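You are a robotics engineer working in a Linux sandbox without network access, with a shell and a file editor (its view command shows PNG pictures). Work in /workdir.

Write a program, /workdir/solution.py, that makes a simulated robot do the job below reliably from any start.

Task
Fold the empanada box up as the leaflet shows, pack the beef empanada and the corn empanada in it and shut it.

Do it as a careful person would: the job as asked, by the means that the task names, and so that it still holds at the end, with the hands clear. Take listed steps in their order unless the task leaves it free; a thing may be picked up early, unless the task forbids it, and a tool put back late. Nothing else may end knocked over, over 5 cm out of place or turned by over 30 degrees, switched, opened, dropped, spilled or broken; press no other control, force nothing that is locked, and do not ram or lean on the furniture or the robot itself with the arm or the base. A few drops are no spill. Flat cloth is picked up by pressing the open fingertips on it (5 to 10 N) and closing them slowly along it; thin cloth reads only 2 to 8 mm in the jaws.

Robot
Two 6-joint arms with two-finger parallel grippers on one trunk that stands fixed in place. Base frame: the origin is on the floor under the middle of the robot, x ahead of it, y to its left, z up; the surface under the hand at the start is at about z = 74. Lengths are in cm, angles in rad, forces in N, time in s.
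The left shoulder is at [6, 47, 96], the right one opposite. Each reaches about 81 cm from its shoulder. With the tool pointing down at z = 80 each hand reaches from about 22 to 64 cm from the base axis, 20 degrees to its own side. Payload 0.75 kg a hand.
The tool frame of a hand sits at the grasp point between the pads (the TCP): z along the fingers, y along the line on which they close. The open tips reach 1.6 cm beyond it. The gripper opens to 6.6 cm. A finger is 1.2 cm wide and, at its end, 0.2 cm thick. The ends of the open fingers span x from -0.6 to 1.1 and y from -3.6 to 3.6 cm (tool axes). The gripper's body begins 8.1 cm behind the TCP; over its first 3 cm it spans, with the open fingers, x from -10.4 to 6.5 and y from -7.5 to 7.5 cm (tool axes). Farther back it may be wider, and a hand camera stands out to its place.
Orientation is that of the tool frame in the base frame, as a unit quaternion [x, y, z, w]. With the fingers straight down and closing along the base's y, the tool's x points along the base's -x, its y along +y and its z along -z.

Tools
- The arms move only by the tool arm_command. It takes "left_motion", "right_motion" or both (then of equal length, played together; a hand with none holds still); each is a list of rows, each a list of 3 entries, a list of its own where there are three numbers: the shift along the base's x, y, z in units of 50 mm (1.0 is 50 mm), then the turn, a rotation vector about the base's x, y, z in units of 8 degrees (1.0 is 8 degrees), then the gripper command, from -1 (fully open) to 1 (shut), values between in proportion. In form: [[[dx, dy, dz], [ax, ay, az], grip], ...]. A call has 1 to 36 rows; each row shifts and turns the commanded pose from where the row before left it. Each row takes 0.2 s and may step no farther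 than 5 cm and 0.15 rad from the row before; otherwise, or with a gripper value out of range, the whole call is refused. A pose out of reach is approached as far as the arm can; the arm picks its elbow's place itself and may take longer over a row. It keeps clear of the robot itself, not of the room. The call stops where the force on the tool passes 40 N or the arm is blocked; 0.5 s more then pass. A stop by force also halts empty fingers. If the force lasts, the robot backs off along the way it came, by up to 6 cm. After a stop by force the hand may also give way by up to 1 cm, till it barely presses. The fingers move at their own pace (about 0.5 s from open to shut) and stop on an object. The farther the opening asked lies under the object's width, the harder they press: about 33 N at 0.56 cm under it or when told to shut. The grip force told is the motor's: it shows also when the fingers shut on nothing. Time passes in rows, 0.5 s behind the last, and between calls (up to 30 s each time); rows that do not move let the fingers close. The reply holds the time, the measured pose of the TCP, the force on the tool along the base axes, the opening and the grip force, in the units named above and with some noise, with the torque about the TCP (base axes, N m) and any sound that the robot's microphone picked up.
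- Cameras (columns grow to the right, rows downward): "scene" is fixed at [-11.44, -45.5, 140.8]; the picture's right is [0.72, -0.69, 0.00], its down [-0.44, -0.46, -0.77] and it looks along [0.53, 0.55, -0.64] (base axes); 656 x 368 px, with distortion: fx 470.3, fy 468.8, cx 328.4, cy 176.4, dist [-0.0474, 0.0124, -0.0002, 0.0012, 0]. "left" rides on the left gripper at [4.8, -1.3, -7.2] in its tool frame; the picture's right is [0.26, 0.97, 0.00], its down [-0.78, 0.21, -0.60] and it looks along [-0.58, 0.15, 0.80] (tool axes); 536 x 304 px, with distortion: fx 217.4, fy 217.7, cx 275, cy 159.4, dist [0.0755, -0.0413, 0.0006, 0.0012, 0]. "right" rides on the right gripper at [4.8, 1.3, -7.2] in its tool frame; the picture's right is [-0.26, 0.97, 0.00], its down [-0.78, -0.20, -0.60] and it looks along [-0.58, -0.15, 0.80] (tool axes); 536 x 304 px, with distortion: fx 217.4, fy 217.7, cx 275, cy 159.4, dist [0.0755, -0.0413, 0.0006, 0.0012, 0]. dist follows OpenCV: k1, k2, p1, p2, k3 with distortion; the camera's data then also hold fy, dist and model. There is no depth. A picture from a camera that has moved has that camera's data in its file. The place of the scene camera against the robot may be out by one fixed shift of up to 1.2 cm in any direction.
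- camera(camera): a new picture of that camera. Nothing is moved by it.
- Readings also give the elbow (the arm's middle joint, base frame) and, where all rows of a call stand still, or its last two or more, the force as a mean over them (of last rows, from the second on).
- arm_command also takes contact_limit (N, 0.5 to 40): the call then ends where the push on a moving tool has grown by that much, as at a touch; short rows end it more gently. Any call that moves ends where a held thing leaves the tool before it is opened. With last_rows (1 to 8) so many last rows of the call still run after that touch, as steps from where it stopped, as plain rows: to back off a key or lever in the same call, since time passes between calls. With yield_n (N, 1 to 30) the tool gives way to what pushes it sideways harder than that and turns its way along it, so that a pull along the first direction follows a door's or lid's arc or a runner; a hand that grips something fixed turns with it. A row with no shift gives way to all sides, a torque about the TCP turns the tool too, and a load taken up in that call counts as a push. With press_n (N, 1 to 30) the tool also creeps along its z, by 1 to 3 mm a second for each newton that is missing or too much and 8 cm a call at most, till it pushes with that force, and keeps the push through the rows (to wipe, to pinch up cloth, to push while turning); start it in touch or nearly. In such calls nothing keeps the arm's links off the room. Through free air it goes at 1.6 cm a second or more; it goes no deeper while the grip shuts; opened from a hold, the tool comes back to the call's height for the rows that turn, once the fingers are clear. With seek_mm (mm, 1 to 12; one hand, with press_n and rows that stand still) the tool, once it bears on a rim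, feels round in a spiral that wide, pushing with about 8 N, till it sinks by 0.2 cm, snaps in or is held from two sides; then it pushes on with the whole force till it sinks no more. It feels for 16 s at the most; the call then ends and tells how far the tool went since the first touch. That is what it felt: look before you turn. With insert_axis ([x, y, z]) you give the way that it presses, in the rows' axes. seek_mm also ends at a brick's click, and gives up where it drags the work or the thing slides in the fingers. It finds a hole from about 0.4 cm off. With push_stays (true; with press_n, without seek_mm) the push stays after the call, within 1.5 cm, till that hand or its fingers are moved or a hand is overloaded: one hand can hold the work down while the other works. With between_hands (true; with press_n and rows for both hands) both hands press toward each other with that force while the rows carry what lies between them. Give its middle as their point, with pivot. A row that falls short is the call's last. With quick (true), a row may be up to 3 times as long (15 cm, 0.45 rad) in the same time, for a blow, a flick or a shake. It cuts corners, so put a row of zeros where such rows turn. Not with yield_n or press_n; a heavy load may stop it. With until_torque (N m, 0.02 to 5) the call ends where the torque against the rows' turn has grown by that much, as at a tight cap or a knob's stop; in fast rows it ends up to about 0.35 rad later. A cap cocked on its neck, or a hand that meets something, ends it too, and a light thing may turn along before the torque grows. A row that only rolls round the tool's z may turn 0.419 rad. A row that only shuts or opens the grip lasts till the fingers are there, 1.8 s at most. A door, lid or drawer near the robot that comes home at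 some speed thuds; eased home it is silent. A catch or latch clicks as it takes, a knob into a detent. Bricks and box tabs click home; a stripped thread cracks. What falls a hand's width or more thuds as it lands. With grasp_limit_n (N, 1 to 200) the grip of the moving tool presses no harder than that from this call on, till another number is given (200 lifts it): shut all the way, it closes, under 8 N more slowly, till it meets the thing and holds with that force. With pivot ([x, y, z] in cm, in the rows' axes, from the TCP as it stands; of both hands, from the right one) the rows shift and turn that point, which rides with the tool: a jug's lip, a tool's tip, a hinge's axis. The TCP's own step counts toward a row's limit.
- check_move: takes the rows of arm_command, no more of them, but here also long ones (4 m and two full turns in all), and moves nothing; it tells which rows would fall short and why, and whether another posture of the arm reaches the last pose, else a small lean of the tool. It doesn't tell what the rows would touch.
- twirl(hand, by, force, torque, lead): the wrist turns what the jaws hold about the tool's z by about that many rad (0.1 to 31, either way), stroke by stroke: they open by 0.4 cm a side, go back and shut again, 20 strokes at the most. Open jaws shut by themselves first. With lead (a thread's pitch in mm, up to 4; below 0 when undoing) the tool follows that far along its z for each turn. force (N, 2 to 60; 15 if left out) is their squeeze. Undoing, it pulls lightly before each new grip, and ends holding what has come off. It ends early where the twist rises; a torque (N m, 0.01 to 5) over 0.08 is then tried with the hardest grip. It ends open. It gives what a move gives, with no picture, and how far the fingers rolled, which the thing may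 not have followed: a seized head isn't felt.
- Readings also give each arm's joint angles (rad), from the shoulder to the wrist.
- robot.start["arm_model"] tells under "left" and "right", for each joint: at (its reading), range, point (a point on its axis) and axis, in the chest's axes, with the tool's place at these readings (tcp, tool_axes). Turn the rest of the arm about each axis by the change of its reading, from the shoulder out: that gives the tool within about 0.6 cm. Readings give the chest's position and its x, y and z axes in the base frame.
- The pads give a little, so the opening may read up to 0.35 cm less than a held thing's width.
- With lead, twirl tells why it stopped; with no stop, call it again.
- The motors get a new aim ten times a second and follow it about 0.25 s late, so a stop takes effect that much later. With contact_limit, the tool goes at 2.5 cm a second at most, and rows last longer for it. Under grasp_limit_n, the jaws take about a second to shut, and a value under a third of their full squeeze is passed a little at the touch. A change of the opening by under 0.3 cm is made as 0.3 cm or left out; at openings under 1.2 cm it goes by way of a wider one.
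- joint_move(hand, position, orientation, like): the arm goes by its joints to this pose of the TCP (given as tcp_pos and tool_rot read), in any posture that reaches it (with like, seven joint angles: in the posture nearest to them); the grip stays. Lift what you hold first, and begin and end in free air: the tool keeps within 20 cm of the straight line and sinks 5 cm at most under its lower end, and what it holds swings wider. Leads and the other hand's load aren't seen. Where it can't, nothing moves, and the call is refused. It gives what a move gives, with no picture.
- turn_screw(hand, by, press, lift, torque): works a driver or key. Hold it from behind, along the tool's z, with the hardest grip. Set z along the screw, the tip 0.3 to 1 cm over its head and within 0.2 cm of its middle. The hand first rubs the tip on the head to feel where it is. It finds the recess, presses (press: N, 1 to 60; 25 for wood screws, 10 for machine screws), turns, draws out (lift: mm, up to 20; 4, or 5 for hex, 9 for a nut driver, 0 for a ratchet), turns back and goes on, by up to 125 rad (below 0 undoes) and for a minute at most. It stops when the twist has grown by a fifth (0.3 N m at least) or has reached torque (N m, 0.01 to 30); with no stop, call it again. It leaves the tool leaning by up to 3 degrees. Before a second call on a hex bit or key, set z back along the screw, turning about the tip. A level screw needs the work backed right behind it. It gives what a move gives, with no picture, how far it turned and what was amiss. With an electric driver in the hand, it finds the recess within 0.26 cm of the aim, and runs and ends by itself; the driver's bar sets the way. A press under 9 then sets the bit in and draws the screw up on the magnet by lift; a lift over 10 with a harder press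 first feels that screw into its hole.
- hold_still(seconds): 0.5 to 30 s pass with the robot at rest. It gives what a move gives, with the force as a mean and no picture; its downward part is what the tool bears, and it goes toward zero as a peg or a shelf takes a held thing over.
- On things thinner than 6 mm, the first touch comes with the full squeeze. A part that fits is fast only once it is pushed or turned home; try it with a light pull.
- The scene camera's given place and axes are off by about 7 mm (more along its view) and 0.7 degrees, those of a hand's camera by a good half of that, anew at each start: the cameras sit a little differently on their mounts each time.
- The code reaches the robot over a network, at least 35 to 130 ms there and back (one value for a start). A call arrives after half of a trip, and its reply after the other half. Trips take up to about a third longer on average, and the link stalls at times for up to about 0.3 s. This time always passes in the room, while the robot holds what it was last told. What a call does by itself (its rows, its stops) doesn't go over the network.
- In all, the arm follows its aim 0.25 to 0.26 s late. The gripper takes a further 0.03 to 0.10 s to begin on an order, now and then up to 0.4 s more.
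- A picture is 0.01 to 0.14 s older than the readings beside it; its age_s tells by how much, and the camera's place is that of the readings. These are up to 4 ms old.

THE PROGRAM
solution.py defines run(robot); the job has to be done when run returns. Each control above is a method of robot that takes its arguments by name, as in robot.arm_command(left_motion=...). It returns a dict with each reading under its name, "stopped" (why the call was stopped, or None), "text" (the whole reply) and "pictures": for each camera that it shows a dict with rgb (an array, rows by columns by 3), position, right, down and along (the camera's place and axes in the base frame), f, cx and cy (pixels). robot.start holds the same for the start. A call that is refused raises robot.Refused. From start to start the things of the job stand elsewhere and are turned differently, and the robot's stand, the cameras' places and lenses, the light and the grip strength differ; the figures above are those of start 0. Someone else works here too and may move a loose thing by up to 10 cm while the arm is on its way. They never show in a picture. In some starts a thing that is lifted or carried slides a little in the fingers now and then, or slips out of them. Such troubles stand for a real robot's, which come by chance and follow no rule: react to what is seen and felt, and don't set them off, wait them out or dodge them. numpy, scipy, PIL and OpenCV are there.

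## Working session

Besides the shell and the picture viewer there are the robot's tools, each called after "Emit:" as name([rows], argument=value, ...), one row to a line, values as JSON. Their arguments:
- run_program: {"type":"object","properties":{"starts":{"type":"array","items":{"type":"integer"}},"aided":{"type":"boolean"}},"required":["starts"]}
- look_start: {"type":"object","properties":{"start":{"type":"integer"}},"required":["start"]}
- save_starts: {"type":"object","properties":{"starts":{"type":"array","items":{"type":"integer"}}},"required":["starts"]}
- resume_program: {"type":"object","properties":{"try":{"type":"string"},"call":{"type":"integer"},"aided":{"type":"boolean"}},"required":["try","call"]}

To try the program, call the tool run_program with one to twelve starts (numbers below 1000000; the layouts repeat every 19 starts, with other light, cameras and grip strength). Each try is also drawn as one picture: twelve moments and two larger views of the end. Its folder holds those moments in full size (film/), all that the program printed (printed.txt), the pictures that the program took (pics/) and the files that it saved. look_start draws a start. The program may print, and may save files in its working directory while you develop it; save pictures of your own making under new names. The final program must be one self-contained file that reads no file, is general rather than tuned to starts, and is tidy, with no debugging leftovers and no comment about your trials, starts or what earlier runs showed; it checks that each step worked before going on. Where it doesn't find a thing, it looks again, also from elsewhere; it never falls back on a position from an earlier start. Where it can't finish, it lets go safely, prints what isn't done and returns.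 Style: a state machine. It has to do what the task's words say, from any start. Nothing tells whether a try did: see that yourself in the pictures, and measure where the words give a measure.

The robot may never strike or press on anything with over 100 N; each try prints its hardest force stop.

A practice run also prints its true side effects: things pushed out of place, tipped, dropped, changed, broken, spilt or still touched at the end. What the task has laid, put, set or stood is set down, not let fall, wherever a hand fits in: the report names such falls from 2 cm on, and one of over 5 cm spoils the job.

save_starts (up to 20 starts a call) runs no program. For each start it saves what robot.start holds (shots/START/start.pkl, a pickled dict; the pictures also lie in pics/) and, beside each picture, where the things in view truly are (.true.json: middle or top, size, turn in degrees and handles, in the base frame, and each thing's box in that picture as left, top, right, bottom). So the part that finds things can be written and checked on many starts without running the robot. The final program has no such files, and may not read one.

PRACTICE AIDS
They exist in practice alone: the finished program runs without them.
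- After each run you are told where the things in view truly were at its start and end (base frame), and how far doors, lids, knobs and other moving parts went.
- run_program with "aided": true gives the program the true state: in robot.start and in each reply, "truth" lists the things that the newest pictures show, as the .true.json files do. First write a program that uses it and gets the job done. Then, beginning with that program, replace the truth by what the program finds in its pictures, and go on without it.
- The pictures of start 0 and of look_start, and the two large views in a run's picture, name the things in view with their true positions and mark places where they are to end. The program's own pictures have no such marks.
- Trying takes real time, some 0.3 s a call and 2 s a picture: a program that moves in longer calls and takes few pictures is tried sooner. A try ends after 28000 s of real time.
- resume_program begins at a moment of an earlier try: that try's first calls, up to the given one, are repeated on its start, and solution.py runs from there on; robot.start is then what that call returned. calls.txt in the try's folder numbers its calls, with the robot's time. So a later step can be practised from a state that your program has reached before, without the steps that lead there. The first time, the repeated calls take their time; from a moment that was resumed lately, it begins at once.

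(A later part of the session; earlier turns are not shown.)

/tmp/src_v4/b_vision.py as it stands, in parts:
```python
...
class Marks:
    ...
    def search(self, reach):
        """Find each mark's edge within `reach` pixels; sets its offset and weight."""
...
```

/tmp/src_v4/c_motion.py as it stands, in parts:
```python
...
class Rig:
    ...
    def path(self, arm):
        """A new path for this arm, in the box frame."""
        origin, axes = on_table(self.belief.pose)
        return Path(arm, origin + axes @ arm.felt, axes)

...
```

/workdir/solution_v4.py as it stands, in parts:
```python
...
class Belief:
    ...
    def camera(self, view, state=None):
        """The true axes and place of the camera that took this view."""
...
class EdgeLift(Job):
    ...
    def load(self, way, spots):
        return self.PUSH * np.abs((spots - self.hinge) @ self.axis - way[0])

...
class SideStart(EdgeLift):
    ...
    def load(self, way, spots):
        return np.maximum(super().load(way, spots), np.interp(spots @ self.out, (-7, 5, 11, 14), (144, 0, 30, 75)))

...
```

View /workdir/v/a.png

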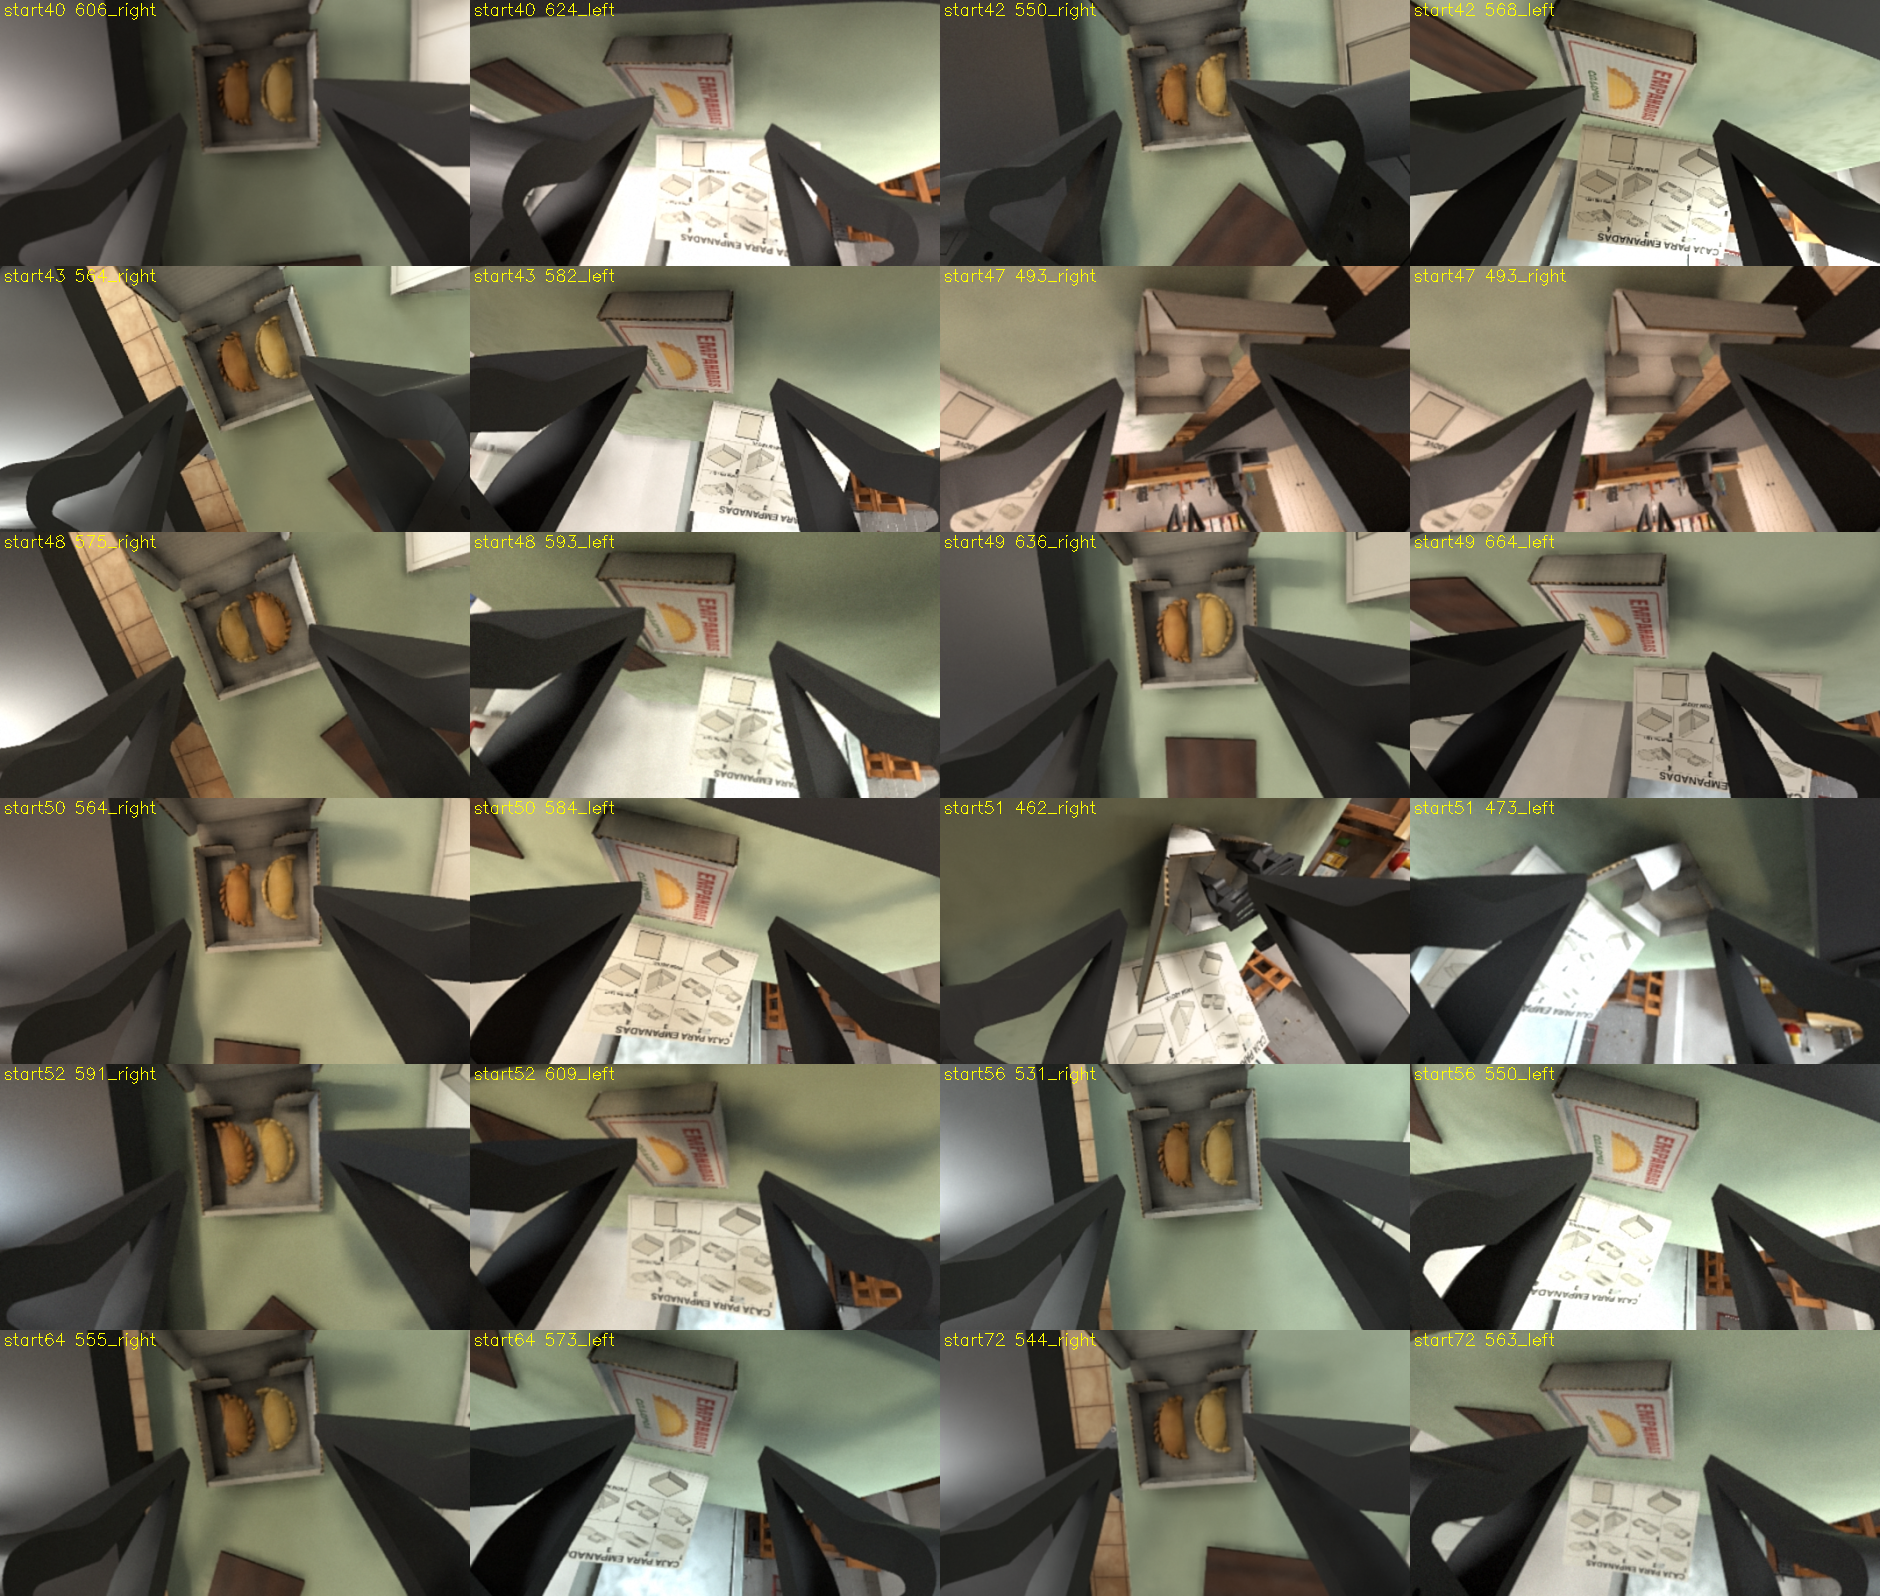

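```bash
cd /workdir; cat mont.py | head -14; cat > /tmp/sheet.py <<'E'
import sys,glob,re,cv2,numpy as np,os
run,rx,cols,sc=sys.argv[1],sys.argv[2],int(sys.argv[3]),float(sys.argv[4])
fs=[f for f in sorted(glob.glob(f'/workdir/runs/{run}/pics/*.png')) if re.search(rx,f.split('/runs/')[1])]
ims=[]
for f in fs:
    im=cv2.resize(cv2.imread(f),(int(536*sc),int(304*sc)),interpolation=cv2.INTER_AREA); cv2.putText(im,f.split('/')[-3][4:]+' '+os.path.basename(f)[:-4],(4,14),0,0.5,(0,255,255),1); ims.append(im)
while len(ims)%cols: ims.append(ims[0]*0)
cv2.imwrite('/workdir/v/a.png',np.vstack([np.hstack(ims[i:i+cols]) for i in range(0,len(ims),cols)])); print(len(fs))
E
python3 /tmp/sheet.py 089_start58 '/5(5[135]|69|7[03579]|8[67]|92)_' 4 0.85
```

```text
import sys,glob,cv2,numpy as np
d=sorted(glob.glob('/workdir/runs/*'))[-1] if sys.argv[1]=='last' else glob.glob(f'/workdir/runs/{sys.argv[1]}*')[0]
pat=sys.argv[2] if len(sys.argv)>2 else ''
cols=int(sys.argv[3]) if len(sys.argv)>3 else 3
sc=float(sys.argv[4]) if len(sys.argv)>4 else 1
fs=sorted(glob.glob(d+'/p[0-9]*.png'))
import re
fs=[f for f in fs if re.search(pat,f.split('/')[-1])]
ims=[]
for f in fs:
    m=cv2.resize(cv2.imread(f),(int(536*sc),int(304*sc)),interpolation=cv2.INTER_CUBIC if sc>1 else cv2.INTER_AREA); cv2.putText(m,f.split('/')[-1][1:-4],(3,15),0,0.55,(0,255,255),1); ims.append(m)
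while len(ims)%cols: ims.append(np.zeros_like(ims[0]))
cv2.imwrite('/workdir/v/a.png',np.vstack([np.hstack(ims[i:i+cols]) for i in range(0,len(ims),cols)])); print(d,len(fs))
12
```

View /workdir/v/a.png

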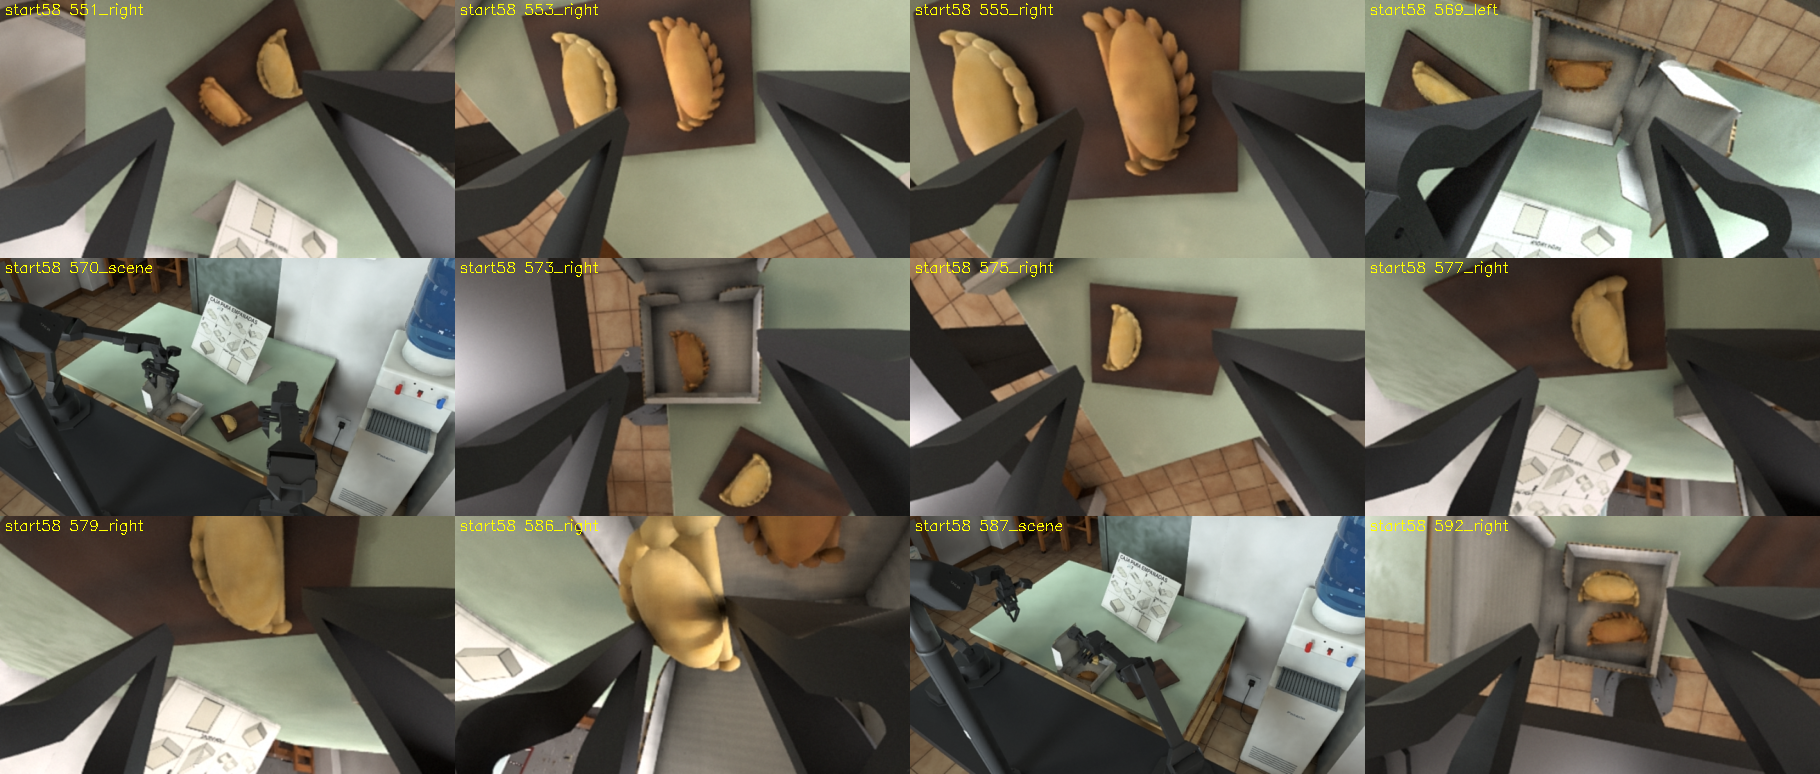

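```bash
cd /workdir; awk '{print $2}' /tmp/memlog.txt | sort -n | awk '{a[NR]=$1} END{print "median",a[int(NR/2)],"p90",a[int(NR*.9)],"max",a[NR]}'; cat > solution.py <<'E'
def show(tag, r):
    print(tag, 'open', r['right_opening'], 'grip', r['right_finger_force'], 'tcp', r['right_tcp_pos'], 'rot', r['right_tool_rot'], 'stopped', r.get('stopped'))
    print('   ', [l for l in r['text'].split('\n') if 'heard' in l or 'stop' in l or 'left the' in l])
def run(robot):
    show('start', robot.start)
    robot.camera(camera='right'); r = robot.camera(camera='scene'); show('after pics', r)
    print([t for t in r.get('truth', []) if 'beef' in t['name']])
E
```

```text
median 1470 p90 1709 max 1942
```

Emit:
resume_program(try="089_start58", call=519, aided=true)

```text
start 58: the program crashed; ended at 1706 s after 2 calls; force stops 0; side effects: beef empanada was dropped, not set down; beef empanada was let fall 5 cm into its place; picture: runs/090_start58/film.png
truly, at the start (base frame, cm): empanada box middle [42.9, 31.8, 74.1], turned 161.0 degrees; beef empanada middle [50.0, -16.2, 76.1], turned -113.0 degrees; empanada box inside top [42.8, 31.6, 74.3], turned 161.0 degrees; corn empanada middle [41.4, -11.1, 76.1], turned -128.0 degrees; empanada box back wall middle [39.7, 22.4, 74.1], turned to -0.0 degrees (shut 90.0, open 0.0); empanada box left side middle [52.7, 28.4, 74.1], turned to 0.0 degrees (shut 90.0, open 0.0); empanada box right side middle [33.0, 35.1, 74.1], turned to 0.0 degrees (shut 90.0, open 0.0); empanada box front wall middle [46.1, 41.2, 74.1], turned to -0.0 degrees (shut 90.0, open 0.0); empanada box left back ear middle [49.5, 19.1, 74.1], turned to 0.0 degrees (shut 90.0, open 0.0); empanada box right back ear middle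 [29.8, 25.8, 74.1], turned to 0.0 degrees (shut 90.0, open 0.0); empanada box wall top middle [46.9, 43.6, 74.1], turned to -0.0 degrees (shut 90.0, open 0.0); empanada box left front ear middle [56.0, 38.1, 74.1], turned to -0.0 degrees (shut 90.0, open 0.0); empanada box right front ear middle [36.3, 44.8, 74.1], turned to -0.0 degrees (shut 90.0, open 0.0); empanada box inner wall middle [47.7, 46.0, 74.1], turned to 0.0 degrees (shut 90.0, open 0.0); empanada box lid middle [36.6, 13.5, 74.1], turned to 0.0 degrees (shut 90.0, open 0.0); empanada box left lid wing middle [45.4, 10.2, 74.1], turned to 0.0 degrees (shut 90.0, open 0.0)
truly, at the end (base frame, cm): empanada box middle [34.4, 10.6, 74.1], turned -1.0 degrees; beef empanada middle [33.0, 9.4, 75.6], turned -78.0 degrees; empanada box inside top [34.4, 10.8, 74.3], turned -1.0 degrees; corn empanada middle [41.4, -11.1, 76.1], turned -128.0 degrees; empanada box left side middle [26.2, 10.8, 76.4], turned to 89.2 degrees (shut 90.0, open 0.0); empanada box wall top middle [34.2, 3.3, 78.7], turned to 80.4 degrees (shut 90.0, open 0.0); empanada box inner wall middle [34.2, 3.7, 76.5], turned to 98.6 degrees (shut 90.0, open 0.0); empanada box left front ear middle [28.9, 3.4, 76.4], turned to 89.6 degrees (shut 90.0, open 0.0); empanada box front wall middle [34.2, 2.9, 76.4], turned to 89.4 degrees (shut 90.0, open 0.0); empanada box left back ear middle [28.9, 18.2, 76.4], turned to 87.4 degrees (shut 90.0, open 0.0); empanada box left lid wing middle [27.1, 20.1, 84.8], turned to 96.7 degrees (shut 90.0, open 0.0); empanada box back wall middle [34.6, 19.9, 75.7], turned to 44.1 degrees (shut 90.0, open 0.0); empanada box right front ear middle [39.5, 3.1, 76.4], turned to 89.6 degrees (shut 90.0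, open 0.0); empanada box lid middle [34.7, 21.6, 84.5], turned to 45.0 degrees (shut 90.0, open 0.0); empanada box right side middle [42.6, 10.4, 76.4], turned to 89.5 degrees (shut 90.0, open 0.0); empanada box right back ear middle [40.2, 17.8, 76.4], turned to 90.0 degrees (shut 90.0, open 0.0)
truly, parts that move: empanada box back wall turns from 90 (shut) to 0 (open) degrees: -0 at the start, -3.1 to 90.5 on the way, 44.1 at the end; empanada box left side turns from 90 (shut) to 0 (open) degrees: 0 at the start, -0.1 to 137.4 on the way, 89.2 at the end; empanada box right side turns from 90 (shut) to 0 (open) degrees: 0 at the start, 0 to 136.7 on the way, 89.5 at the end; empanada box front wall turns from 90 (shut) to 0 (open) degrees: -0 at the start, -0 to 91 on the way, 89.4 at the end; empanada box left back ear turns from 90 (shut) to 0 (open) degrees: 0 at the start, -4.2 to 146.2 on the way, 87.4 at the end; empanada box right back ear turns from 90 (shut) to 0 (open) degrees: 0 at the start, -2.7 to 150.7 on the way, 90 at the end; empanada box wall top turns from 90 (shut) to 0 (open) degrees: -0 at the start, -1.2 to 106.2 on the way, 80.4 at the end; empanada box left front ear turns from 90 (shut) to 0 (open) degrees: -0 at the start, -4 to 122.3 on the way, 89.6 at the end
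start open 1.36 grip 0.0 tcp [31.64, 10.04, 82.22] rot [0.669, 0.718, 0.141, -0.128] stopped stopped in row 19 (right hand): the held thing left the tool; the commanded pose is now the measured one
    ['stopped in row 19 (right hand): the held thing left the tool; the commanded pose is now the measured one']
Traceback (most recent call last):
  File "solution.py", line 6, in run
    robot.camera(camera='right'); r = robot.camera(camera='scene'); show('after pics', r)
                                                                    ~~~~^^^^^^^^^^^^^^^^^
  File "solution.py", line 2, in show
    print(tag, 'open', r['right_opening'], 'grip', r['right_finger_force'], 'tcp', r['right_tcp_pos'], 'rot', r['right_tool_rot'], 'stopped', r.get('stopped'))
                       ~^^^^^^^^^^^^^^^^^
KeyError: 'right_opening'
```

```bash
cd /workdir; cp solution_v4.py solution.py; cat > /tmp/held.py <<'E'
import glob,json,cv2,numpy as np,os
ims=[]
for d in sorted(glob.glob('/workdir/runs/08[89]_*')):
    fs=sorted(glob.glob(d+'/pics/*_right.json'))[-14:]
    for f in fs:
        j=json.load(open(f)); im=cv2.imread(f[:-4]+'png'); h=cv2.cvtColor(im,cv2.COLOR_BGR2HSV)
        m=((h[...,0]>5)&(h[...,0]<30)&(h[...,1]>110)&(h[...,2]>60))[40:150,215:320].mean()
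        n=int(os.path.basename(f)[:3])
        if m>0.5 and (im[230:280,150:200].mean()<90):
            nxt=[g for g in glob.glob(d+f'/pics/{n+1:03d}_scene.png')]
            if not nxt and not glob.glob(d+f'/pics/{n+5:03d}_*.png')+glob.glob(d+f'/pics/{n+6:03d}_*.png'): continue
            c=cv2.resize(im[:250,130:410],(224,200),interpolation=cv2.INTER_AREA); cv2.putText(c,d[-2:]+' '+str(n),(3,190),0,0.5,(0,255,255),1); ims.append(c)
print(len(ims)); ims=ims[:40]
while len(ims)%8: ims.append(ims[0]*0)
cv2.imwrite('/workdir/v/a.png',np.vstack([np.hstack(ims[i:i+8]) for i in range(0,len(ims),8)]))
E
python3 /tmp/held.py; grep -h "left the tool" runs/0[78]*/printed.txt | grep pack | sort | uniq -c; grep -l "not in the fingers" runs/0[78]*/printed.txt | xargs grep -c "empanada is not in the fingers" | grep -v ":0"; grep -n "grasp_limit\|squeeze" src/c_motion.py
```

```text
30
      1 pack: stopped in row 1 (right hand): the held thing left the tool; the commanded pose is now the measured one
      4 pack: stopped in row 4 (right hand): the held thing left the tool; the commanded pose is now the measured one
      5 pack: stopped in row 5 (right hand): the held thing left the tool; the commanded pose is now the measured one
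      1 pack: stopped in row 7 (right hand): the held thing left the tool; the commanded pose is now the measured one
runs/079_start44/printed.txt:1
runs/088_start40/printed.txt:1
runs/089_start58/printed.txt:1
119:        self.clicks, self.squeeze, self.dead_ends = 0, FULL_SQUEEZE, []
213:            self.read(self.robot.arm_command(**motions, grasp_limit_n=self.squeeze))
```

View /workdir/v/a.png

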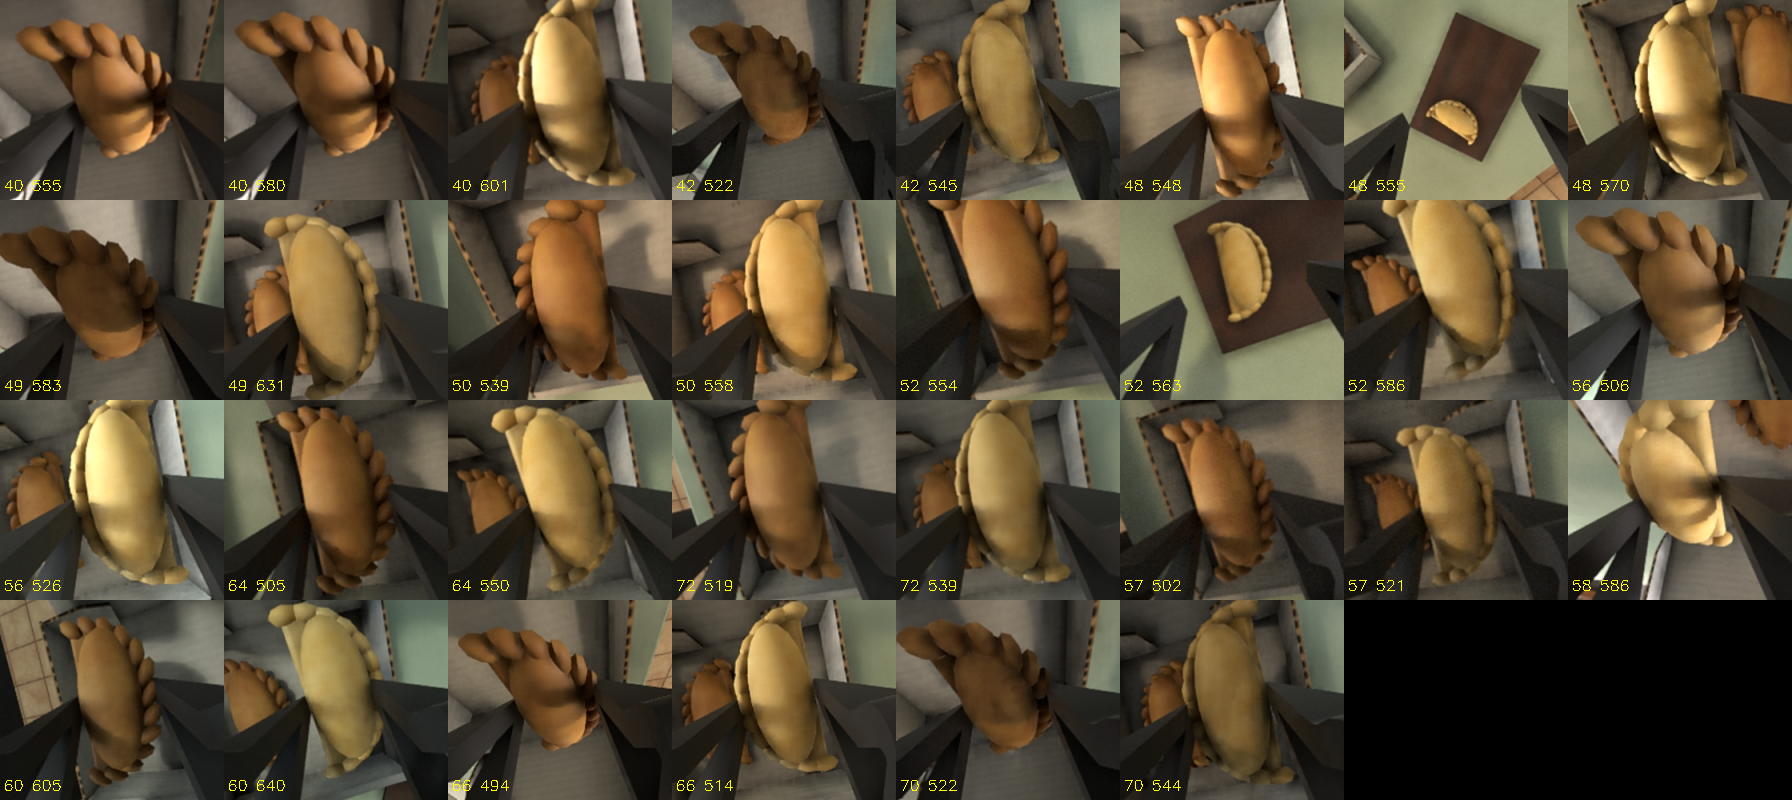

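```bash
cd /workdir; python3 - <<'E'
import cv2,numpy as np
d='runs/089_start58/pics/'
a,b=[cv2.imread(d+f'{n}_scene.png') for n in (548,570)]
cr=lambda im:cv2.resize(im[150:290,180:390],None,fx=3,fy=3,interpolation=cv2.INTER_CUBIC)
g=lambda im:cv2.cvtColor(im,cv2.COLOR_BGR2GRAY)
mix=np.dstack([g(a),g(b),g(b)])
cv2.imwrite('v/a.png',np.hstack([cr(a),cr(b),cr(mix)]))
E
```

```text
(no output)
```

View /workdir/v/a.png

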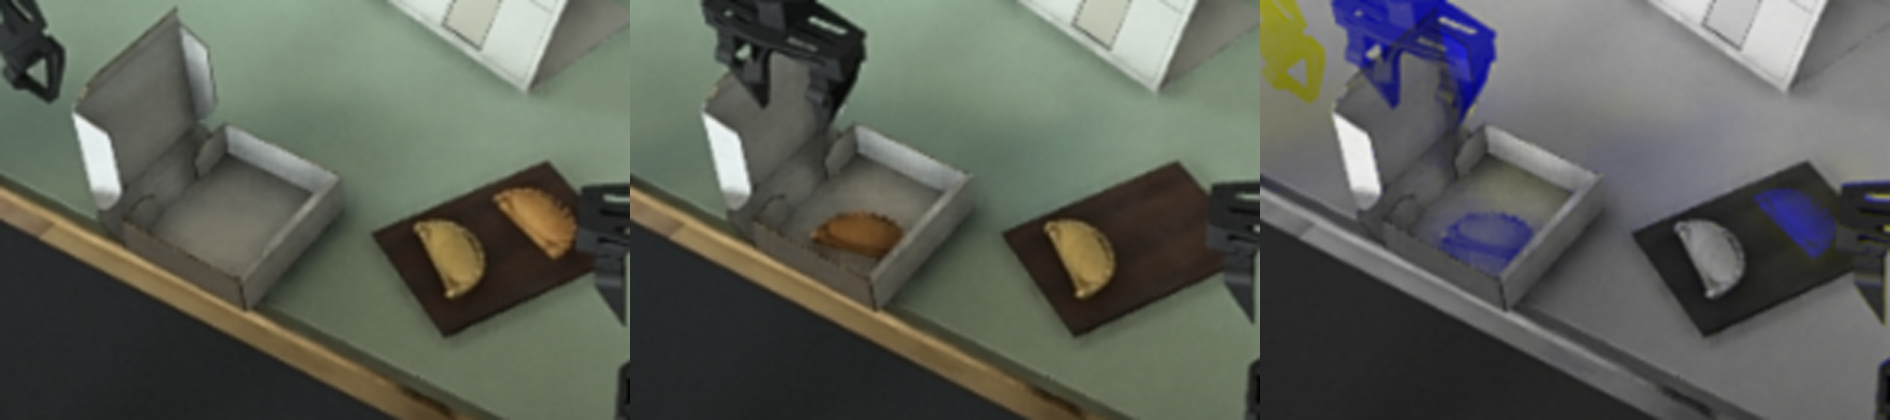

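```bash
cd /workdir; cmp solution.py solution_v4.py && echo v4; (nohup sh -c 'for i in $(seq 1 2000); do echo "$(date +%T) $(free -m | awk "/Mem/{print \$3}")"; sleep 2; done' > /tmp/memlog2.txt 2>&1 &)
```

```text
v4
```

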